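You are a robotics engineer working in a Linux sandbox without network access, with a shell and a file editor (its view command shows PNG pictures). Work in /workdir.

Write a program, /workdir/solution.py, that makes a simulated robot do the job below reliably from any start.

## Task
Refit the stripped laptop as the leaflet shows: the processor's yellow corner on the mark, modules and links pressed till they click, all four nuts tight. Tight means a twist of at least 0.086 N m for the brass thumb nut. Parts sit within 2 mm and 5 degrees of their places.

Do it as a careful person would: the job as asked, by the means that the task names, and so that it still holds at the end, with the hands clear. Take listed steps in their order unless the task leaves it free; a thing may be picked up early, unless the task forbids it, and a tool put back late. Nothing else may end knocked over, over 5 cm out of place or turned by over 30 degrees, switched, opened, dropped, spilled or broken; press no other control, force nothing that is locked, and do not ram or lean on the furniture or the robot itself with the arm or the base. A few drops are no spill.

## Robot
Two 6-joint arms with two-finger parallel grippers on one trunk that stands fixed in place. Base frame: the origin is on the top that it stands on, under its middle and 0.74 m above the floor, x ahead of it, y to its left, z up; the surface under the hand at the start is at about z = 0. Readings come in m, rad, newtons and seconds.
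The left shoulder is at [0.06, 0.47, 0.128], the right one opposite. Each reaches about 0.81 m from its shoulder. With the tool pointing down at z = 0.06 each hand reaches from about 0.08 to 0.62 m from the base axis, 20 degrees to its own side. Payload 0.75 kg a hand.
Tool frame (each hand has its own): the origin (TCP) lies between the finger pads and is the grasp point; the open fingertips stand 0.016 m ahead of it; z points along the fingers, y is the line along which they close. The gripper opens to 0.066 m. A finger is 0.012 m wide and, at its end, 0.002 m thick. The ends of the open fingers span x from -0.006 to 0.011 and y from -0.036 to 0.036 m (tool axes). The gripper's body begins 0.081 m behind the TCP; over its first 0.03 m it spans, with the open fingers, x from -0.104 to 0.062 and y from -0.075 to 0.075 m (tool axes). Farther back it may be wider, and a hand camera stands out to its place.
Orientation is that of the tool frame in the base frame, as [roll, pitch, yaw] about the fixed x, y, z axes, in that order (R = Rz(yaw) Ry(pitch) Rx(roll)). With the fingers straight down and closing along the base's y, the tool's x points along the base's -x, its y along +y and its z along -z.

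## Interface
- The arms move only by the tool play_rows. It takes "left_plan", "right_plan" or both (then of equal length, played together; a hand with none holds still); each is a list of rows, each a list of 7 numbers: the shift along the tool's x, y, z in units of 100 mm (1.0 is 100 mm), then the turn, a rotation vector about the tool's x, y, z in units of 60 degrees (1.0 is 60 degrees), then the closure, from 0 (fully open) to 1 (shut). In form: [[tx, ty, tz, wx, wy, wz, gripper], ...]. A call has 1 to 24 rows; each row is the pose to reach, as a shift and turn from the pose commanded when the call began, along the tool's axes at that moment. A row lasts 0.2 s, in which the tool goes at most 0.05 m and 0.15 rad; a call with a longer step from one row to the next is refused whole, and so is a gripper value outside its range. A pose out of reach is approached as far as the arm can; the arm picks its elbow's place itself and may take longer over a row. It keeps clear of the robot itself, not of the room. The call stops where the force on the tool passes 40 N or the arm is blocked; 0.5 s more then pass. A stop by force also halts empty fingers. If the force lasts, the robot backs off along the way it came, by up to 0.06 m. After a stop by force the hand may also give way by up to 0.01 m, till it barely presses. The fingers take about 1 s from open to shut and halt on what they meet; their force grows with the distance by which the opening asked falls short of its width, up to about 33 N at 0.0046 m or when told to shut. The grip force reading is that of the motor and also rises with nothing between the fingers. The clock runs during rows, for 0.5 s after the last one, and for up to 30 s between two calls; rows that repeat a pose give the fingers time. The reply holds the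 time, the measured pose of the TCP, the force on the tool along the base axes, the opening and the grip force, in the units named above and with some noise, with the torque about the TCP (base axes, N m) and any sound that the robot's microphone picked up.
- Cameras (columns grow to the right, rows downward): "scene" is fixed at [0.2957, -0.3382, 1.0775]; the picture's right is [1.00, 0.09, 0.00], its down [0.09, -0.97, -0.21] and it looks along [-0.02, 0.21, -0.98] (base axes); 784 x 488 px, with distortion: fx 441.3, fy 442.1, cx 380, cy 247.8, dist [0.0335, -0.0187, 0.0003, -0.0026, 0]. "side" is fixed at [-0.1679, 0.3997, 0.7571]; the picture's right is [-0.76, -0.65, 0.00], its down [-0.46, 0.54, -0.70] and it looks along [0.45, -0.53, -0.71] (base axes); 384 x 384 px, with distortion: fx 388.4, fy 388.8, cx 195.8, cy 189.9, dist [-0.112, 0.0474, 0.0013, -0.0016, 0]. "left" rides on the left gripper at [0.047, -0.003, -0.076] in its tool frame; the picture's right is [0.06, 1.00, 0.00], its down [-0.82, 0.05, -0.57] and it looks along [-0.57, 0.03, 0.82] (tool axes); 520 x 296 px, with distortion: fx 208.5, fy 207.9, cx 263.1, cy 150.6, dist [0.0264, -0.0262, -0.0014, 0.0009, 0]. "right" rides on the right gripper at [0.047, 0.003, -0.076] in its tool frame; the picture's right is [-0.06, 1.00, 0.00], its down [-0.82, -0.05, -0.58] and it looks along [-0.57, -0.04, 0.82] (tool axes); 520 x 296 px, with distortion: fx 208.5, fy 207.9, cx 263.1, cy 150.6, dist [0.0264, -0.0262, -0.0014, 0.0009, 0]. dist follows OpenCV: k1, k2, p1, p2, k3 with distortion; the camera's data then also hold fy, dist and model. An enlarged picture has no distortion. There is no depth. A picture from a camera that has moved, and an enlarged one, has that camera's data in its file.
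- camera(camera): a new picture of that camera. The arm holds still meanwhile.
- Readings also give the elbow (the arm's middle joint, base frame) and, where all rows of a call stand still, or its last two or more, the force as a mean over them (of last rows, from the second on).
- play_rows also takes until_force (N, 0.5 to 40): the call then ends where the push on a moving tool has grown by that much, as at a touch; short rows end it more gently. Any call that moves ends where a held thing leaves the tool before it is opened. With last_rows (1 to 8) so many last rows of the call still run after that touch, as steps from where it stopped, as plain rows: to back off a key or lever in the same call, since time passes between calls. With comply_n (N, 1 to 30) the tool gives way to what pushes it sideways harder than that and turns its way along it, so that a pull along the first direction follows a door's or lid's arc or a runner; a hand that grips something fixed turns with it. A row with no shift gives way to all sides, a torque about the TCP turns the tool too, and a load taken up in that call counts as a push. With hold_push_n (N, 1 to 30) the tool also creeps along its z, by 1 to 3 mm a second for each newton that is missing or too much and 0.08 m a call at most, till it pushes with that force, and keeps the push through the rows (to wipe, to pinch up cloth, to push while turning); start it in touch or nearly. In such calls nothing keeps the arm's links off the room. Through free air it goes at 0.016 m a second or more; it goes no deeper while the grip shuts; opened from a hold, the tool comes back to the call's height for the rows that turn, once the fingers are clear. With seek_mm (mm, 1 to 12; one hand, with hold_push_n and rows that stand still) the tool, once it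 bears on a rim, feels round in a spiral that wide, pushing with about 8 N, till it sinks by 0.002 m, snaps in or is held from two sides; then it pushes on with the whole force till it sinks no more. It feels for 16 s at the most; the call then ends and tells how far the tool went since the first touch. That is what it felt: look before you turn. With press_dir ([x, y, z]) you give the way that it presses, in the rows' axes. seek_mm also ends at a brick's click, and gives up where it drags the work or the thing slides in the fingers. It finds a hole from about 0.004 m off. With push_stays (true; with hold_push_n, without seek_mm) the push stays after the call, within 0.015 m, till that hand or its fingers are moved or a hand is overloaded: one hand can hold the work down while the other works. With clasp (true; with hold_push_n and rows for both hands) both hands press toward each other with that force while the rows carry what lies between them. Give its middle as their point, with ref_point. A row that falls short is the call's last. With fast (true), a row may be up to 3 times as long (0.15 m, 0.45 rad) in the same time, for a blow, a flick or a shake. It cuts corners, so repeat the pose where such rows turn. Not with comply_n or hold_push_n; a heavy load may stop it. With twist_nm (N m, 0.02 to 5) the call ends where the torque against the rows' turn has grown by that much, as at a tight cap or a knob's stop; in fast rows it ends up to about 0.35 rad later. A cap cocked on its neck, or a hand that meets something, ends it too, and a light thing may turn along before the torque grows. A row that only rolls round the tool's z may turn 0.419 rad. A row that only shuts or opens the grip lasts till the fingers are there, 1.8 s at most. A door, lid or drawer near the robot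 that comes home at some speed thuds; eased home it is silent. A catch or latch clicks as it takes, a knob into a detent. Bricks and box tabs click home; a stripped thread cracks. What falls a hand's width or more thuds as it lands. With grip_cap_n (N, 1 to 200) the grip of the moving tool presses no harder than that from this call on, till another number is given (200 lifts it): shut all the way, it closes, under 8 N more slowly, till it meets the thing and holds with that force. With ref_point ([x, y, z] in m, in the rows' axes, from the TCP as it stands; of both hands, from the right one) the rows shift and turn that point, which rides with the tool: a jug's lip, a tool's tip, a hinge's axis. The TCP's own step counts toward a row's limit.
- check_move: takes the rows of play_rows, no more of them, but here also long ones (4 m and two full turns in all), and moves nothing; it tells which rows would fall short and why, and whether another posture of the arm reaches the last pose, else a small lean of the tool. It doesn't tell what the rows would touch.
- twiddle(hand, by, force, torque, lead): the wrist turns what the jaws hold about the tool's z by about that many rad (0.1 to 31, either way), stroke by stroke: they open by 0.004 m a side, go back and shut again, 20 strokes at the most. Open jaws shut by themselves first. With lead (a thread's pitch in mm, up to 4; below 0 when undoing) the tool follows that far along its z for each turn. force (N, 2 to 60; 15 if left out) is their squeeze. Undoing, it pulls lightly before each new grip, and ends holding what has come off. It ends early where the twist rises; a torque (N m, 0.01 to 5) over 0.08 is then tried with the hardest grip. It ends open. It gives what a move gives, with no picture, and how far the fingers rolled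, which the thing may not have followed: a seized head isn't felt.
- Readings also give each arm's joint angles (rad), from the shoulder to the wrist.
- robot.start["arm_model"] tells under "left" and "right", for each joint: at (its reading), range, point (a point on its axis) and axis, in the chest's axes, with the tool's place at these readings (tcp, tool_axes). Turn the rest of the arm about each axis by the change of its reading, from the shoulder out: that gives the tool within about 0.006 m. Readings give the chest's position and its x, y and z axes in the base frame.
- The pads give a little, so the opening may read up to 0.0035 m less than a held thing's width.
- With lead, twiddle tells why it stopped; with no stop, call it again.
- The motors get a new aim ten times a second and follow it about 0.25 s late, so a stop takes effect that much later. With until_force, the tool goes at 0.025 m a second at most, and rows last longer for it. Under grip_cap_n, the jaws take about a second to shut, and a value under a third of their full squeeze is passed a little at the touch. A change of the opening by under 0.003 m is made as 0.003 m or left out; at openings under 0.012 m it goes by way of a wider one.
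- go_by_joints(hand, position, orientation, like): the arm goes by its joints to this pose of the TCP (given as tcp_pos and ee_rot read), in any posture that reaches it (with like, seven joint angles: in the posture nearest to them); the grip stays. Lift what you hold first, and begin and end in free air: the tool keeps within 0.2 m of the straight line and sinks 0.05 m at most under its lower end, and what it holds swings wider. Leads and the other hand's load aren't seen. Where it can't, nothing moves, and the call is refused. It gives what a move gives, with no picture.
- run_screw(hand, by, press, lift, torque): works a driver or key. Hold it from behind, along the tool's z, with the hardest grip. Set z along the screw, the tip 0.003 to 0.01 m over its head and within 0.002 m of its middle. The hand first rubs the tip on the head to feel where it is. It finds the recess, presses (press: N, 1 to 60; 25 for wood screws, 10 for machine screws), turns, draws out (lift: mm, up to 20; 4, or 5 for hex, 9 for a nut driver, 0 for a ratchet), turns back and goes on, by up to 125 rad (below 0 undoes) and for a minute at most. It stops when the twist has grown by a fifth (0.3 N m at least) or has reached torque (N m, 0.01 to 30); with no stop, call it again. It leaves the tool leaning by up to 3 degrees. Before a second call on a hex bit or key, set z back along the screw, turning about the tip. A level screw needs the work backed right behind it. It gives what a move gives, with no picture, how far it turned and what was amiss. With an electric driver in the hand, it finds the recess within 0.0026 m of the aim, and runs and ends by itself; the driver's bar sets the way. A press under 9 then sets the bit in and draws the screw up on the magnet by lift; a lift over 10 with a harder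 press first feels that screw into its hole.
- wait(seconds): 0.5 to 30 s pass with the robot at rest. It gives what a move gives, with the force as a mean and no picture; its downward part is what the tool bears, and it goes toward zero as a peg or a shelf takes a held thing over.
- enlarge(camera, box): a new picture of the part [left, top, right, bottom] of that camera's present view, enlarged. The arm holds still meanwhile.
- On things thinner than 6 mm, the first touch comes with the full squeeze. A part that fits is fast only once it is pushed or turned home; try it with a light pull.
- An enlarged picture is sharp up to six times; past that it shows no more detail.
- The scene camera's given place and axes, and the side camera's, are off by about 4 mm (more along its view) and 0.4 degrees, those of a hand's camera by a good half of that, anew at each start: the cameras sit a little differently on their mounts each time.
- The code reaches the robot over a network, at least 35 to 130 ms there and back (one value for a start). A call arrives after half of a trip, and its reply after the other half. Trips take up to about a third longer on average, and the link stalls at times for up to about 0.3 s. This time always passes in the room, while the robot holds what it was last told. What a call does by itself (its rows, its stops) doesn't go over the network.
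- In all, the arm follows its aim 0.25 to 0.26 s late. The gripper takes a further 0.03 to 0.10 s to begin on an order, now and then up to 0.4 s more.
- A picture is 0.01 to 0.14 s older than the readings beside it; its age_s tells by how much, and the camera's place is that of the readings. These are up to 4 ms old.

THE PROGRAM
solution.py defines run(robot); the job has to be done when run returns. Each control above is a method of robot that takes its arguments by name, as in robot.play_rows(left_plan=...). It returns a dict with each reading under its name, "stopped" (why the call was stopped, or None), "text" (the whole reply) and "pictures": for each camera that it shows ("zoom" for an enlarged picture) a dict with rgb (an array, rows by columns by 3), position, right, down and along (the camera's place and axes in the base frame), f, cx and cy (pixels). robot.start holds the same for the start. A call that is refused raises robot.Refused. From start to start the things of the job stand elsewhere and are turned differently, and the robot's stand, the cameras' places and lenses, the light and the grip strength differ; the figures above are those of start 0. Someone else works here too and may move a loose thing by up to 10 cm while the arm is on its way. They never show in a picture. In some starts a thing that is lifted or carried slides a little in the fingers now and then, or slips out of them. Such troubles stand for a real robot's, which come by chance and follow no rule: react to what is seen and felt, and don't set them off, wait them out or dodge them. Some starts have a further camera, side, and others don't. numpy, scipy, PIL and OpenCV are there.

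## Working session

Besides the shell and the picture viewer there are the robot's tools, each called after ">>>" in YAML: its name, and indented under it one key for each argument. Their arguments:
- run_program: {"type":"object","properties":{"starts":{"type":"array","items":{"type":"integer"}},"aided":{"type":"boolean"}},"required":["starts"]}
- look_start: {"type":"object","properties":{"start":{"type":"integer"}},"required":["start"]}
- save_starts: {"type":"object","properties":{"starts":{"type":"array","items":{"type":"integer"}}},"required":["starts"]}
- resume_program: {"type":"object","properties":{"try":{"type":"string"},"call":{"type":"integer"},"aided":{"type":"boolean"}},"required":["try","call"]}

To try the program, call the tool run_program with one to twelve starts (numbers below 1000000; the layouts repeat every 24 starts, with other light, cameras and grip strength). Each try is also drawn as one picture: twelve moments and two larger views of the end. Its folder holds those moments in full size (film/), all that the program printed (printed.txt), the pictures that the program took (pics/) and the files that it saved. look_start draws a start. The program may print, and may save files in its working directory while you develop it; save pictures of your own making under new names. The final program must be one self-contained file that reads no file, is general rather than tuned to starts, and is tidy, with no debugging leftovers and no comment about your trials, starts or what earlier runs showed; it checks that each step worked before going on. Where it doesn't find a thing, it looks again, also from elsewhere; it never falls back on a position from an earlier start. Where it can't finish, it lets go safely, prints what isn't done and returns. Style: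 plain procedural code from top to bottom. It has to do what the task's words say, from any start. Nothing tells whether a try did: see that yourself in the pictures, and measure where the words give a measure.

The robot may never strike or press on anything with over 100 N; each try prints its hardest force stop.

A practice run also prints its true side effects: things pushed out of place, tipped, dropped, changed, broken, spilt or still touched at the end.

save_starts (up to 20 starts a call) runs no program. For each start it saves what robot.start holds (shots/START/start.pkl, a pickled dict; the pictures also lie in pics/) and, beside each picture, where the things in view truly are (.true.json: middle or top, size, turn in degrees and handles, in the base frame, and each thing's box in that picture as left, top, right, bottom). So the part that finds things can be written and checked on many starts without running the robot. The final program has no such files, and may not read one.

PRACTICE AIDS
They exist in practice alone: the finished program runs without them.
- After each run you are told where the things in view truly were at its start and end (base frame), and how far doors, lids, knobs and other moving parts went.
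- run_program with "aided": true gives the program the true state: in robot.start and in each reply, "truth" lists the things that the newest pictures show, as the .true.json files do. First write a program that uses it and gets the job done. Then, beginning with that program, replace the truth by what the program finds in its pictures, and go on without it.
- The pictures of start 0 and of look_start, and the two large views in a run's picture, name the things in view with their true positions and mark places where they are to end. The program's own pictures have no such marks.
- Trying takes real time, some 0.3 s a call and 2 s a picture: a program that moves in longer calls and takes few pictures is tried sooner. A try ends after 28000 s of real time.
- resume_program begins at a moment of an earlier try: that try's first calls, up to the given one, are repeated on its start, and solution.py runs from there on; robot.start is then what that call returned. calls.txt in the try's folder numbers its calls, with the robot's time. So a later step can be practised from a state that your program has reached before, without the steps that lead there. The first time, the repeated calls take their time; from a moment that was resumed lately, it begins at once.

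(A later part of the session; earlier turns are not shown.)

```bash
cd /workdir && cat src/g_job.py
```

```text
# ------------------------------------------------------------------ taking and putting

def close_look(cell, arm, thing, margin):
    return look(cell, arm, corners(thing["kind"]["model"], thing["pose"], margin))


def spot(cell, thing, way):
    """Go over the thing and see just how it lies. Returns whether it is there."""
    arm = way["arm"]
    travel(cell, arm, raised(thing["pose"] @ way["hold"] @ pose([0, 0, -0.03]), 0.025))
    set_opening(cell, arm, WIDEST)
    view = close_look(cell, arm, thing, 0.025)
    found = [(kind, *each) for kind in cell["kinds"].values() if kind["name"] == thing["kind"]["name"]
             for each in [recognise([view], kind, thing["pose"], 0.012), *sightings(view, kind, thing["pose"][:3, 3], 0.02, 1)]]
    kind, place, score = max(found, key=lambda each: each[2])
    if score > LIKELY:
        thing.update(kind=kind, pose=place)
    return score > LIKELY


def grip(cell, arm, tool, width):
    """Come down to tool and shut the fingers. Returns whether they have met a thing of this width; else they open again."""
    opening = WIDEST * (1 - arm["closure"])
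    if steer(cell, arm, raised(tool, 2.5 * MM), 1.5 * MM):
        lower(cell, arm, tool, 0)
    if norm(miss(arm, tool)[:2]) > 3 * MM or miss(arm, tool)[2] > 1.5 * MM:
        return False
    set_opening(cell, arm, 0)
    if -4 * MM < arm["opening"] - width < 0.27 * width:
        return True
    set_opening(cell, arm, opening)
    return False


def take(cell, thing, way):
    """Grip the thing and lift it. Returns whether the hand holds it."""
    arm = way["arm"]
    travel(cell, arm, raised(thing["pose"] @ way["hold"], 0.022))
    view = close_look(cell, arm, thing, 0.008)
    place, score = match([view], thing["kind"]["model"], thing["pose"], [0.002] * 3 + [0.01, 0.01, 0.03], 0.004)
    if score < 0.25:
        return False
    thing["pose"] = place
    set_opening(cell, arm, way["opening"])
    if grip(cell, arm, place @ way["hold"], way["width"]):
        arm.update(held=thing, hold=inverse(place) @ true_tool(arm), width=arm["opening"] + 1.2 * MM, origin=place)
        arm["hold"] = arm["hold"] @ pose([0, inverse(arm["hold"])[1, 3] - inverse(way["hold"])[1, 3], 0])
        cell["rests"].append((thing["kind"]["sole"], place))
        forget(cell, thing)
    move(cell, arm, raised(true_tool(arm), 0.03), pace=0.008)
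    if arm["force"][2] < -10:
        put_back(cell, arm)
    return holding(arm)


def holding(arm):
    """Whether the fingers still have their thing between them."""
    if arm["held"] and arm["opening"] < 0.5 * arm["width"]:
        arm["held"] = None
    return arm["held"] is not None


def check_hold(cell, arm):
    """See how the thing sits in the fingers, and where the hand is over the laptop. Returns whether the laptop was seen."""
    thing = arm["held"]
    model = thing["kind"]["model"]
    view = look(cell, arm)
    seen = learn(arm, view, cell["bench"], cell["laptop"], [(model, true_tool(arm, view["q"]) @ inverse(arm["hold"]))])
    thing["pose"] = true_tool(arm) @ inverse(arm["hold"])
    view = close_look(cell, arm, thing, 0.008)
    tool = true_tool(arm, view["q"])
    guess = tool @ inverse(arm["hold"])
    place, score = match([view], model, guess, [1 * MM, 1 * MM, 0.4 * MM, 0.02, 0.02, 0.02], 0.003)
    if score < 0.5:
        slid = match([view], model, guess, [0.005] * 3 + [0.15] * 3, 0.01)
        place, score = slid if slid[1] > score + 0.1 else (place, score)
    if score > 0.25:
        arm["hold"] = inverse(place) @ tool
    return seen


def land(cell, arm, tool, entry):
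    """Come down from over tool till something bears the hand, past pins or guides that begin at the height entry."""
    steer(cell, arm, raised(tool, entry + 3 * MM), 1.1 * MM)
    lower(cell, arm, tool, 0.012)


def put(cell, arm, goal, entry=0.0, slack=0.006, attempts=range(8)):
    """Set the held thing down at goal, in later attempts a little to one side or another.

    Returns whether it came down to within slack; the hand still grips it."""
    for attempt in attempts:
        travel(cell, arm, raised(goal @ arm["hold"], entry + 0.016))
        if not holding(arm):
            return False
        if not check_hold(cell, arm):
            travel(cell, arm, raised(goal @ arm["hold"], 0.07))
            if not check_hold(cell, arm):
                continue
            travel(cell, arm, raised(goal @ arm["hold"], entry + 0.016))
        aside = about(2, 2.4 * attempt)[:3, 0] * 0.8 * MM * (attempt > 1)
        land(cell, arm, pose(aside) @ goal @ arm["hold"], entry)
        if not holding(arm) or miss(arm, goal @ arm["hold"])[2] < slack:
            return holding(arm)
    return False


def let_go(cell, arm):
    """Open the fingers where they are, as far as there is room, and rise. Returns the thing."""
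    thing, arm["held"] = arm["held"], None
    thing["pose"] = true_tool(arm) @ inverse(arm["hold"])
    relax(cell, arm)
    set_opening(cell, arm, roomiest(cell, relief(cell), true_tool(arm), arm["width"], (12, 8, 5))[0])
    move(cell, arm, raised(true_tool(arm), 0.03), pace=0.008)
    return thing


def put_back(cell, arm):
    """Leave what the hand still holds where it was taken from."""
    if holding(arm):
        travel(cell, arm, raised(arm["origin"] @ arm["hold"], 0.016))
        land(cell, arm, arm["origin"] @ arm["hold"], 0)
    if holding(arm):
        cell["loose"].append(let_go(cell, arm))


def inspect(cell, arm, thing, seat):
    """Measure how a thing that was just let go lies: how far beside and above its seat, how much turned and tilted."""
    model = thing["kind"]["model"]
    set_opening(cell, arm, WIDEST)
    learn(arm, look(cell, arm), cell["bench"], cell["laptop"], [(model, thing["pose"])])
    view = close_look(cell, arm, thing, 0.01)
    found = [match([view], model, guess, [0.003] * 3 + [0.04] * 3, 0.004) for guess in (seat, thing["pose"])]
    thing["pose"], score = max(found, key=by_score)
    off = gap(seat, thing["pose"])
    return np.array([norm(off[:2]), off[2], abs(off[5]), norm(off[3:5])]) if score > LIKELY else np.full(4, np.inf)


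# ------------------------------------------------------------------ pressing and screwing

SEATED, IN_SOCKET = (1.7 * MM, 2.6 * MM, 3.5 * DEG, 3.5 * DEG), (1.0 * MM, 4 * MM, 3 * DEG, 7 * DEG)
STROKE, PITCH, NUT_GRIP = 2.75, 0.7 * MM, 35.3 * MM
# The wrist reads about 0.035 N m of its own friction beside the nut's twist, which grows by TWIST_RATE a radian.
TWIST_RATE, TIGHT = 0.2, 0.145


def press(cell, arm, thing, seat):
    """Press on the middle of a module or link with the shut fingertips till it clicks. Returns the arm that did it."""
    top = (0, 0, thing["kind"]["model"]["high"][2] / MM, 0, False, 0)
    ways = [(each, seat @ hold_for(top, flip, lean), 3 * lean ** 2 + 0.4 * (each is not arm))
            for each in cell["arms"] for flip in np.arange(4) * np.pi / 2 for lean in LEANS]
    arm, tool, _ = min(ways, key=lambda way: way[2] + strain(cell, *way[:2]) + 0.1 * norm(gap(true_tool(way[0]), way[1])))
    set_opening(cell, arm, 0)
    for slack in (1.3, 1.3, 1.6, 2, 2.5):
        travel(cell, arm, raised(tool, 0.018))
        learn(arm, look(cell, arm), cell["bench"], cell["laptop"], [(thing["kind"]["model"], thing["pose"])])
        land(cell, arm, tool, 1 * MM)
        if norm(miss(arm, tool)[:2]) < slack * MM:
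            break
    for _ in range(9):
        if "snap" in cell["heard"] or arm["force"][2] > 29 or push(cell, arm, 4):
            break
    relax(cell, arm)
    move(cell, arm, raised(tool, 0.025), pace=0.008)
    return arm


def seat_part(cell, arm, seat):
    """Lay the held part on its seat, and press it home if it is one that clicks. Returns whether it is there to stay."""
    thing, kind = arm["held"], arm["held"]["kind"]
    cell["heard"] = []
    put(cell, arm, seat, kind["entry"], (3.2 if kind["clicks"] else 2.2) * MM)
    if not holding(arm):
        return False
    off = inspect(cell, arm, let_go(cell, arm), seat)
    for _ in range(2):
        if kind["clicks"] and "snap" not in cell["heard"] and all(off < IN_SOCKET):
            arm = press(cell, arm, thing, seat)
            off = inspect(cell, arm, thing, seat)
    done = "snap" in cell["heard"] if kind["clicks"] else all(off < SEATED)
    settle(cell, thing, seat, done, None if all(off < SEATED) else "true in its socket")
    return done


def settle(cell, thing, seat, fitted, doubt):
    """Count a thing among the fitted ones, noting what about it is in doubt, or among the loose ones again."""
    if not fitted:
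        cell["loose"].append(thing)
        return
    u, v, height = gap(cell["laptop"], seat)[:3] / MM
    cell["prisms"] += [(outline + [u, v], foot + height, top + height, colour) for outline, foot, top, colour in thing["kind"]["prisms"]]
    cell["bench"] = laptop_shape(cell["prisms"])
    cell["fitted"].append(thing)
    cell["doubts"] += [f"a {thing['kind']['name']} may not be {doubt}"] if doubt else []


def screwed(seat, turn):
    """The motion of a nut that is turned down by this angle on the stud at seat."""
    return pose(seat[:3, 3] - [0, 0, PITCH * turn / (2 * np.pi)], [0, 0, -turn]) @ pose(-seat[:3, 3])


def wound_to(arm, seat, tool, wrist):
    """The tool's pose, turned about the stud so that the last joint has this angle."""
    return pose(seat[:3, 3], [0, 0, readings_for(arm, tool)[5] - wrist]) @ pose(-seat[:3, 3]) @ tool


def stroke(cell, arm, seat, angle, **options):
    """Turn the held nut down its stud by this angle. Returns why that was stopped, or None."""
    start, turns = true_tool(arm), np.linspace(0, angle, int(abs(angle) / 0.135) + 2)[1:]
    return play(cell, arm, [readings_for(arm, screwed(seat, turn) @ start) + arm["lead"] for turn in turns], **options)


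def withstands_pull(cell, arm):
    """Whether a light pull leaves the hand where it is; else it has risen by some millimetres."""
    start = true_tool(arm)
    for _ in range(16):
        if miss(arm, start)[2] > 4 * MM or push(cell, arm, -2.5):
            break
        if arm["force"][2] < -6.5:
            return not relax(cell, arm)
    return False


def thread_on(cell, arm, seat):
    """Set the held nut on its stud and give it a first turn. Returns whether the thread has taken.

    A nut that slides all the way down the stud is upside down."""
    for attempt in range(9):
        goal = wound_to(arm, seat, seat @ arm["hold"], -STROKE) @ inverse(arm["hold"])
        if put(cell, arm, goal, attempts=[attempt]) and miss(arm, goal @ arm["hold"])[2] > -6 * MM:
            stroke(cell, arm, seat, STROKE - arm["q"][5])
        if holding(arm) and miss(arm, goal @ arm["hold"])[2] < -6 * MM:
            arm["held"]["upside down"] = True
            relax(cell, arm)
            move(cell, arm, raised(true_tool(arm), 0.02), pace=0.004)
            return False
        if not holding(arm) or withstands_pull(cell, arm):
            return holding(arm)
    return False


def grip_anew(cell, arm, seat, wrist):
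    """Let go of the nut, wind the wrist back over it and take it by its upper part. Returns whether it is held."""
    tool = wound_to(arm, seat, pose([*seat[:2, 3], NUT_GRIP]) @ hold_for((0, 0, 0, 0, False, 0), 0, 0), wrist)
    relax(cell, arm)
    set_opening(cell, arm, arm["width"] + 8.5 * MM)
    for attempt in range(5):
        move(cell, arm, raised(true_tool(arm), 0.015), raised(tool, 0.016))
        if attempt:
            learn(arm, look(cell, arm), cell["bench"], cell["laptop"])
        if grip(cell, arm, tool, arm["width"]):
            return True
    return False


def wring(cell, arm, seat):
    """Ease a nut back and turn it on again in small steps, as much farther as its twist falls short.

    Returns whether it was tight both on the way and at the end, which a mere snag is not, and the highest twist."""
    step, twists, running = 0.045, [0.0], 0.0
    stroke(cell, arm, seat, -9 * step)
    for count in range(1, 29):
        if arm["q"][5] > STROKE + 0.2 or stroke(cell, arm, seat, step):
            break
        twists.append(arm["twist"])
        running = np.mean(twists[:7][-5:]) + 5 * step * TWIST_RATE
        if count > 9 + max(TIGHT + 0.035 - running, 0) / (step * TWIST_RATE) and np.mean(twists[-3:]) > TIGHT:
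            return running > TIGHT, max(twists)
    return False, max(twists)


def tighten(cell, arm, seat):
    """Turn the nut down, stroke by stroke, and wring it once it meets its seat. Returns whether it is tight."""
    met = False
    for _ in range(22):
        if not (met and -2.55 < arm["q"][5] < 1.5) and not grip_anew(cell, arm, seat, -1.0 if met else -STROKE):
            return False
        if met:
            tight, highest = wring(cell, arm, seat)
            if tight:
                return True
            met = highest > 0.11
        else:
            met = stroke(cell, arm, seat, STROKE - arm["q"][5], twist_nm=0.08)
    return False


def screw_on(cell, arm, seat):
    """Screw the held nut down on its stud. Returns whether it has gone on."""
    thing = arm["held"]
    if not thread_on(cell, arm, seat):
        put_back(cell, arm)
        return False
    tight = tighten(cell, arm, seat)
    seat = pose([*seat[:2, 3], NUT_FOOT * MM], seat[:3, :3])
    arm.update(held=thing, hold=inverse(seat) @ true_tool(arm))
    on_stud = inspect(cell, arm, let_go(cell, arm), seat)[0] < 3 * MM or tight
    settle(cell, thing, seat, on_stud, None if tight else "tight")
    return on_stud


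# ------------------------------------------------------------------ the job

ORDER = [("blue speaker", 0), ("red speaker", 0), ("fan", 0), ("fan", 1), ("port board", 0), ("processor", 0),
         ("heat sink", 0), ("nut", 0), ("nut", 1), ("radio card", 0), ("drive", 0), ("drive", 1), ("memory module", 0),
         ("memory module", 1), ("battery", 0), ("nut", 2), ("nut", 3), ("red link", 0), ("yellow link", 0)]


def fetch(cell, name, seat):
    """Find a part of this name and take it. Returns the way in which it is held, or None."""
    thing = search(cell, name, seat)
    if thing is None:
        return None
    way = plan(cell, thing, seat)
    way = way and spot(cell, thing, way) and plan(cell, thing, seat)
    if way and take(cell, thing, way):
        return way
    thing["misses"] = thing.get("misses", 0) + 1
    if not way or thing["misses"] > 2:
        forget(cell, thing)
        cell["mirages"].append(thing)
    return None


def fit_part(cell, name, number):
    """Bring a part of this name to its seat, by way of a new hold where one won't do. Returns whether that worked."""
    seat = cell["laptop"] @ pose(np.array(cell["kinds"][name]["seats"][number]) * MM)
    for _ in range(14):
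        way = fetch(cell, name, seat)
        if way and not way["final"]:
            put(cell, way["arm"], way["goal"])
            if holding(way["arm"]):
                thing = let_go(cell, way["arm"])
                cell["loose"].append({"kind": thing["kind"], "pose": levelled(thing["pose"]), **way.get("after", {})})
        elif way and (screw_on if name == "nut" else seat_part)(cell, way["arm"], seat):
            return True
    return False


def get_ready(cell):
    """Find the laptop and the parts, and learn the arms' errors. Returns whether that worked."""
    for outward in PARKS:
        for arm in cell["arms"]:
            park(cell, arm, outward)
        view = find_laptop(cell)
        if view:
            survey_table(cell, view)
            return all(calibrate(cell, arm) or calibrate(cell, arm) for arm in cell["arms"])
    return False


def run(robot):
    cell = {"robot": robot, "arms": [new_arm(robot.start, hand) for hand in HANDS], "kinds": all_kinds(),
            "scene": as_view(robot.start["pictures"]["scene"]), "mat": shape(mat_prisms(), 50), "prisms": laptop_prisms(),
            "bench": laptop_shape(laptop_prisms()), "loose": [], "fitted": [], "mirages": [], "rests": [], "heard": [],
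            "doubts": []}
    to_do = list(ORDER)
    try:
        if get_ready(cell):
            while to_do and fit_part(cell, *to_do[0]):
                to_do.pop(0)
    except robot.Refused as refusal:
        print("The robot refused a call:", refusal)
    for arm in sorted(cell["arms"], key=lambda arm: not arm["busy"]):
        with suppress(robot.Refused):
            put_back(cell, arm)
            park(cell, arm)
    left = cell["doubts"] + [f"a {name} is not fitted" for name, _ in to_do]
    print("Not done: " + "; ".join(left) if left else "All parts are fitted.")
```

```bash
cd /workdir && cat src/c_arm.py src/f_finding.py
```

```text
# ------------------------------------------------------------------ the arms

HANDS = ("left", "right")
UPPER_ARM, FOREARM, HAND, WIDEST = (0.0595, 0, 0.3), 0.3, 0.1998, 0.066
DOWN, TIP = pose(turn=np.diag([-1.0, 1.0, -1.0])), pose([0, 0, 0.016])
STIFFNESS = np.array([43, 265, 227, 10, 37, 10.0])
# What may be amiss in an arm's readings: its six joints' zeros, its camera's mount, its stand and its fingers' seat.
ARM_DOUBT = np.r_[0.012, 0.02, 0.02, [0.05] * 3, [3 * MM] * 3, [0.005] * 3, [6 * MM] * 2, 2 * MM, 0.002, 0.002, 0.008,
                  1.2 * MM, 0.6 * MM, 0.5 * MM]
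ARM_DRIFT = np.r_[[0.0003] * 3, [0.0006] * 3, [0] * 6, 0.25 * MM, 0.25 * MM, 0.1 * MM, 0, 0, 0.0005, 0, 0, 0]
NUDGE = np.r_[[0] * 12, 7 * MM, 7 * MM, 0, 0, 0, 0.02, 0, 0, 0]
VIEW_DOUBT = np.r_[0.12 * MM, 0.12 * MM, 0.35 * MM, 0.003, 0.003, 0.001]


def about(axis, angle):
    return pose(turn=np.eye(3)[axis] * angle)


def raised(place, height):
    return pose([0, 0, height]) @ place


def tool_at(arm, q):
    elbow = pose(arm["shoulder"]) @ about(2, q[0]) @ about(1, q[1]) @ pose(UPPER_ARM) @ about(1, q[2])
    return elbow @ pose([0, 0, FOREARM], [0, 0, q[3]]) @ about(1, q[4]) @ pose([0, 0, HAND], [0, 0, q[5]])


def joints_at(arm, tool):
    """The joint angles, elbow up, for a pose of the tool; the arm is stretched toward a pose out of reach."""
    wrist = tool[:3, 3] - HAND * tool[:3, 2] - arm["shoulder"]
    upper, kink = norm(UPPER_ARM), np.arctan2(UPPER_ARM[0], UPPER_ARM[2])
    bend = np.arccos(np.clip((wrist @ wrist - upper ** 2 - FOREARM ** 2) / (2 * upper * FOREARM), -1, 1))
    waist = np.arctan2(wrist[1], wrist[0])
    lift = np.arctan2(norm(wrist[:2]), wrist[2]) - np.arctan2(FOREARM * np.sin(bend), upper + FOREARM * np.cos(bend))
    rest = (about(2, waist) @ about(1, lift + bend))[:3, :3].T @ tool[:3, :3]
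    return np.array([waist, lift - kink, bend + kink, np.arctan2(rest[1, 2], rest[0, 2]),
                     np.arccos(np.clip(rest[2, 2], -1, 1)), np.arctan2(rest[2, 1], -rest[2, 0])])


def true_tool(arm, q=None, errors=None):
    """Where the tool truly is at these readings of the joints."""
    errors = arm["errors"] if errors is None else errors
    return pose(errors[12:15], errors[15:18]) @ tool_at(arm, (arm["q"] if q is None else q) + errors[:6]) @ pose(errors[18:])


def mount(arm, errors):
    return pose(errors[6:9], errors[9:12]) @ arm["eye"]


def readings_for(arm, tool):
    """The readings of the joints at which the tool truly has this pose."""
    errors = arm["errors"]
    return joints_at(arm, inverse(pose(errors[12:15], errors[15:18])) @ tool @ pose(-errors[18:])) - errors[:6]


def read_tool(reply, hand):
    return pose(reply[hand + "_tcp_pos"], Rotation.from_euler("xyz", reply[hand + "_ee_rot"]).as_matrix())


def new_arm(start, hand):
    arm = {"hand": hand, "side": 1 if hand == "left" else -1, "closure": 0.0, "held": None, "busy": True,
           "lead": np.zeros(6), "adrift": False,
           "shoulder": np.add(start["chest position"], start["arm_model"][hand]["point"][1]),
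           "eye": inverse(read_tool(start, hand)) @ as_view(start["pictures"][hand])["pose"],
           "lens": as_view(start["pictures"][hand]), "errors": np.r_[[0] * 18, 1.4 * MM, 0, 0], "doubt": np.diag(ARM_DOUBT ** 2)}
    take_readings(arm, start)
    return arm


def take_readings(arm, reply):
    hand = arm["hand"]
    arm["q"] = joints_at(arm, read_tool(reply, hand))
    arm["opening"] = reply[hand + "_opening"]
    arm["force"] = np.array(reply.get(hand + "_mean force", reply[hand + "_force"]))
    arm["twist"] = reply[hand + "_moment"][2]


def friction_leads(arm, q):
    """By how much each joint's command leads the joint while it turns backward, and forward."""
    tool = tool_at(arm, q)
    wrist, tip = [norm(carry(tool, [0, 0, -back])[:2] - arm["shoulder"][:2]) for back in (HAND, 0)]
    sag = np.array([0, 2 - 47 * wrist, -8.5, 0, 1 - 69 * (tip - wrist), 0])
    friction = np.array([2.6, 29 * wrist, 7, 3, 4, 3])
    return 0.001 * (sag - friction), 0.001 * (sag + friction)


def leads_toward(arm, start, goal, lead):
    """The leads for going from start to goal: by their friction for the joints that turn, else as they are."""
    backward, forward = friction_leads(arm, goal)
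    return np.where(np.abs(goal - start) > 0.004, np.where(goal > start, forward, backward), lead)


def levers(arm):
    """How the fingertips shift and turn, in the base's axes, with each joint."""
    tool = true_tool(arm)
    steps = [gap(tool @ TIP, true_tool(arm, arm["q"] + step) @ TIP) for step in 1e-4 * np.eye(6)]
    return np.kron(np.eye(2), tool[:3, :3]) @ np.transpose(steps) / 1e-4


def row_between(start, goal, closure):
    return [*(gap(start, goal) / np.repeat([0.1, np.pi / 3], 3)).tolist(), closure]


def play(cell, arm, aims, **options):
    """Play rows through the given commands (joint angles). Returns why they were stopped, or None."""
    way = [arm["q"] + arm["lead"]]
    for aim in aims:
        step = gap(tool_at(arm, way[-1]), tool_at(arm, aim))
        rows = max(norm(step[:3]) / 0.048, norm(step[3:]) / 0.146)
        way += list(np.linspace(way[-1], aim, int(1.4 * rows) + 2 if rows > 1 else 2)[1:])
    for first in range(1, len(way), 24):
        chunk, commanded = way[first:first + 24], tool_at(arm, way[first - 1])
        rows = [row_between(commanded, tool_at(arm, aim), arm["closure"]) for aim in chunk]
        reply = cell["robot"].play_rows(**{arm["hand"] + "_plan": rows}, **options)
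        take_readings(arm, reply)
        cell["heard"] += [reply["heard"]] if "heard" in reply else []
        short = [key for key in reply if "out of reach" in key]
        arm["lead"] = chunk[-1] - arm["q"]
        if "left the tool" in str(reply["stopped"]):
            arm["held"] = None
        if reply["stopped"] or short:
            arm.update(lead=np.mean(friction_leads(arm, arm["q"]), axis=0), adrift=True)
            return reply["stopped"] or short[0]
    return None


def way_between(arm, start, goal):
    """Joint angles along a way on which the tool swings round the shoulder at an even radius and height."""
    ends = [tool_at(arm, q) for q in (start, goal)]
    first, last = [(end[0, 3] - arm["shoulder"][0]) + 1j * (end[1, 3] - arm["shoulder"][1]) for end in ends]
    count = int(max(norm(ends[1][:3, 3] - ends[0][:3, 3]) / 0.006, np.abs(goal - start).max() / 0.025)) + 1
    way = []
    for share in np.arange(1, count) / count:
        tool = tool_at(arm, start + share * (goal - start))
        spot = (abs(first) + share * (abs(last) - abs(first))) * np.exp(1j * (np.angle(first) + share * np.angle(last / first)))
        tool[:3, 3] = [*(arm["shoulder"][:2] + [spot.real, spot.imag]), (1 - share) * ends[0][2, 3] + share * ends[1][2, 3]]
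        way.append(joints_at(arm, tool))
    return way + [goal]


def move(cell, arm, *tools, pace=0.045):
    """Move the tool through true poses, at most pace a row, with each joint's command ahead of it by its friction."""
    way = [arm["q"]]
    for tool in tools:
        way += way_between(arm, way[-1], readings_for(arm, tool))
    lead, anchor, aims, pending = arm["lead"], arm["q"], [], None
    last = tool_at(arm, anchor + lead)
    for q in way[1:]:
        lead, anchor = leads_toward(arm, anchor, q, lead), np.where(np.abs(q - anchor) > 0.004, q, anchor)
        step = gap(last, tool_at(arm, q + lead))
        if pending is not None and (norm(step[:3]) > pace or norm(step[3:]) > 0.14):
            aims.append(pending)
            last = tool_at(arm, pending)
        pending = q + lead
    return play(cell, arm, aims + [pending])


def miss(arm, target):
    """How far the fingertips are from where target has them."""
    return (true_tool(arm) @ TIP - target @ TIP)[:3, 3]


def steer(cell, arm, target, aside):
    """Come straight down to target in even steps, learning from each how far the commands must lead.

    Comes again from above till the fingertips end within aside of their line. Returns whether they do."""
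    for attempt, slack in enumerate(aside * np.array([1, 1, 1.3, 2])):
        off = miss(arm, target)
        on_line = readings_for(arm, raised(target, off[2]))
        if norm(off[:2]) > 2.5 * MM or off[2] < 7 * MM or np.abs(on_line - arm["q"]).max() > 0.012:
            move(cell, arm, raised(target, max(off[2], 11 * MM)), pace=0.01)
        top, forces = max(miss(arm, target)[2], 0), []
        if not attempt:
            arm["bias"] = leads_toward(arm, readings_for(arm, raised(target, top)), readings_for(arm, target), arm["lead"])
        arm["unloaded"], heights = 2.0, np.linspace(top, 0, int(top / 0.003) + 2)[1:]
        for step, height in enumerate([*heights, 0, 0, 0]):
            if step >= len(heights) and miss(arm, target)[2] < 2 * MM:
                break
            if play(cell, arm, [readings_for(arm, raised(target, height)) + arm["bias"]]) or arm["force"][2] > 9:
                return False
            arm["bias"] = arm["bias"] + max(0.45, 1 / (step + 1.5)) * (arm["lead"] - arm["bias"])
            forces.append(arm["force"][2])
        arm["unloaded"] = max(np.median(forces), 1.5)
        if norm(miss(arm, target)[:2]) < slack:
            return True
    return False


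def lower(cell, arm, target, beyond):
    """Go on down from where steer has led, till something bears the hand or it is by beyond under target."""
    height = (true_tool(arm, arm["q"] + arm["lead"] - arm["bias"]) @ TIP - target @ TIP)[2, 3]
    for _ in range(14):
        way_left = miss(arm, target)[2] + beyond
        height -= min(way_left, 2.5 * MM)
        if (way_left < 0.8 * MM or arm["force"][2] > arm["unloaded"] + 3.5
                or play(cell, arm, [readings_for(arm, raised(target, height)) + arm["bias"]])):
            break


def push(cell, arm, force):
    """Push straight down by so many newtons more, on something that the hand already touches."""
    return play(cell, arm, [arm["q"] + arm["lead"] - share * force * levers(arm)[2] / STIFFNESS for share in (0.5, 1)])


def relax(cell, arm):
    """Take all push off the hand, where it is."""
    return play(cell, arm, [arm["q"] + np.mean(friction_leads(arm, arm["q"]), axis=0)] * 2)


def set_opening(cell, arm, opening):
    arm["closure"] = float(np.clip((WIDEST - opening) / WIDEST, 0, 1))
    return play(cell, arm, [arm["q"] + arm["lead"]] * 3)


# ------------------------------------------------------------------ finding the laptop and the parts

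SCENE_DOUBT = [0.02, 0.02, 0.008, 0.003, 0.003, 0.05]


def find_laptop(cell):
    """Find the laptop with the scene camera. Returns the overview, or None."""
    view, rest = enlarged(cell, "scene", cell["scene"]), pose([0.3, 0, 0], [0, 0, -np.pi / 2])
    guesses = likely_places(view, cell["bench"], rest, (0.15, 0.3), np.arange(-20, 21, 4) * DEG, 4, 110)
    found = [match([view], cell["bench"], guess, SCENE_DOUBT, 0.012) for guess, _ in guesses]
    cell["laptop"] = max(found, key=by_score, default=[rest])[0]
    whole = overview(cell)
    place, score = match([whole], cell["bench"], cell["laptop"], SCENE_DOUBT, 0.004)
    cell["laptop"] = pose([*place[:2, 3], 0], [0, 0, heading(place)])
    return whole if score > 0.25 else None


def survey_table(cell, view):
    """Set the scene camera's pose right by the laptop, and look for the missing parts in its overview."""
    place, score = max((match([view], cell["bench"], cell["laptop"], SCENE_DOUBT, reach) for reach in (0.004, 0.012)), key=by_score)
    if score > 0.25:
        cell["scene"]["pose"] = view["pose"] = cell["laptop"] @ inverse(place) @ view["pose"]
    survey(cell, view, carry(cell["laptop"], [0, 0.015, 0.009]), (0.32, 0.53))


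def calibrate(cell, arm):
    """Learn the arm's errors from its fingertips and from views of the laptop in unlike postures."""
    views = []
    for u, v, turn, lean in [(150, 0, 1.5, 0), (100, -60, 1.5, 0), (40, -60, -0.75, 0.4), (150, -60, -0.75, 0.4),
                             (150, 60, -1.5, 0.4), (150, 60, -2.3, -0.35)]:
        spot = carry(cell["laptop"], [-u * MM * arm["side"], v * MM, 0.1])
        inward = np.arctan2(*(arm["shoulder"] - spot)[1::-1])
        tool = pose(spot, [0, 0, inward + turn * arm["side"]]) @ DOWN @ about(1, lean)
        if strain(cell, arm, tool) < np.inf and not travel(cell, arm, tool):
            if not views:
                tips = dict(look(cell, arm, both_fingers(true_tool(arm), arm["opening"] + 0.02)), blind=[])
                learn(arm, tips, fingertips(arm["opening"]))
            views.append(look(cell, arm))
            learn(arm, views[-1], cell["bench"], cell["laptop"])
    if len(views) < 3:
        return False
    arm["doubt"] = np.diag(ARM_DOUBT ** 2)
    learn(arm, tips, fingertips(arm["opening"]))
    return sum(learn(arm, view, cell["bench"], cell["laptop"]) for view in views) > 2


def overlap(one, other):
    """Whether two sightings are of the same thing: the middle of one lies on the other."""
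    for a, b in ((one, other), (other, one)):
        model = a["kind"]["model"]
        spot = (inverse(a["pose"]) @ b["pose"])[:2, 3]
        if (spot > 0.9 * model["low"][:2]).all() and (spot < 0.9 * model["high"][:2]).all():
            return True
    return False


def missing(cell, name):
    return len(cell["kinds"][name]["seats"]) > sum(thing["kind"]["name"] == name for thing in cell["loose"] + cell["fitted"])


def lookalike(cell, view, thing):
    """Whether a sighting is a picture on the leaflet or, for a nut, some known thing that is coloured like brass."""
    place, eye = thing["pose"][:3, 3], view["pose"][:3, 3]
    if room_behind(cell, np.linspace(place, eye, 100)) < -0.005:
        return True
    if thing["kind"]["name"] != "nut":
        return False
    patch = cropped(view, corners(thing["kind"]["model"], thing["pose"]))
    known = [(cell["bench"], cell["laptop"])] + [(other["kind"]["model"], other["pose"]) for other in cell["loose"]]
    return any(np.mean(model["colours"][paint(patch, model, at)] @ [1, 0, -1] > 60) > 0.12 for model, at in known)


def survey(cell, view, around, reach):
    """Add to the known loose things those that are still missing and that the view shows within reach of a point."""
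    candidates = []
    for kind in cell["kinds"].values():
        if missing(cell, kind["name"]):
            for place, score in sightings(view, kind, around, reach, 12 if kind["name"] == "nut" else 4):
                candidates.append(({"kind": kind, "pose": place}, score))
    for thing, score in sorted(candidates, key=lambda each: (each[0]["kind"]["round"] + 2 * each[0]["kind"]["toppled"], -each[1])):
        name = thing["kind"]["name"]
        known = cell["loose"] + [other for other in cell["mirages"] if other["kind"]["name"] == name]
        known += [other for other in cell["fitted"] if other["kind"]["name"].split()[-1] == name.split()[-1]]
        if score > LIKELY and missing(cell, name) and not any(overlap(thing, other) for other in known):
            cell["loose"] += [] if lookalike(cell, view, thing) else [thing]


def nearest(cell, name, seat):
    things = [thing for thing in cell["loose"] if thing["kind"]["name"] == name]
    return min(things, key=lambda thing: norm(gap(thing["pose"], seat)[:3]), default=None)


def search(cell, name, seat):
    """A loose thing of this name: one that is known, else one that the scene camera or a hand's camera finds."""
    for outward in PARKS:
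        if nearest(cell, name, seat) is None:
            for arm in cell["arms"]:
                park(cell, arm, outward)
            survey_table(cell, overview(cell))
    for arm in cell["arms"]:
        for swing, radius in [(swing, radius) for radius in (0.3, 0.48) for swing in (-1.2, -0.75, -0.3, 0.15)]:
            turn = pose(arm["shoulder"] * [1, 1, 0], [0, 0, swing * arm["side"]])
            tool = turn @ pose([radius, 0, 0.16], [0, 0, np.pi]) @ DOWN
            if nearest(cell, name, seat) is None and strain(cell, arm, tool) < np.inf:
                travel(cell, arm, tool)
                set_opening(cell, arm, WIDEST)
                survey(cell, look(cell, arm), carry(turn, [radius, 0, 0.009]), 0.22)
    if nearest(cell, name, seat) is None:
        cell["mirages"] = []
    return nearest(cell, name, seat)


def forget(cell, thing):
    cell["loose"] = [other for other in cell["loose"] if other is not thing]
```

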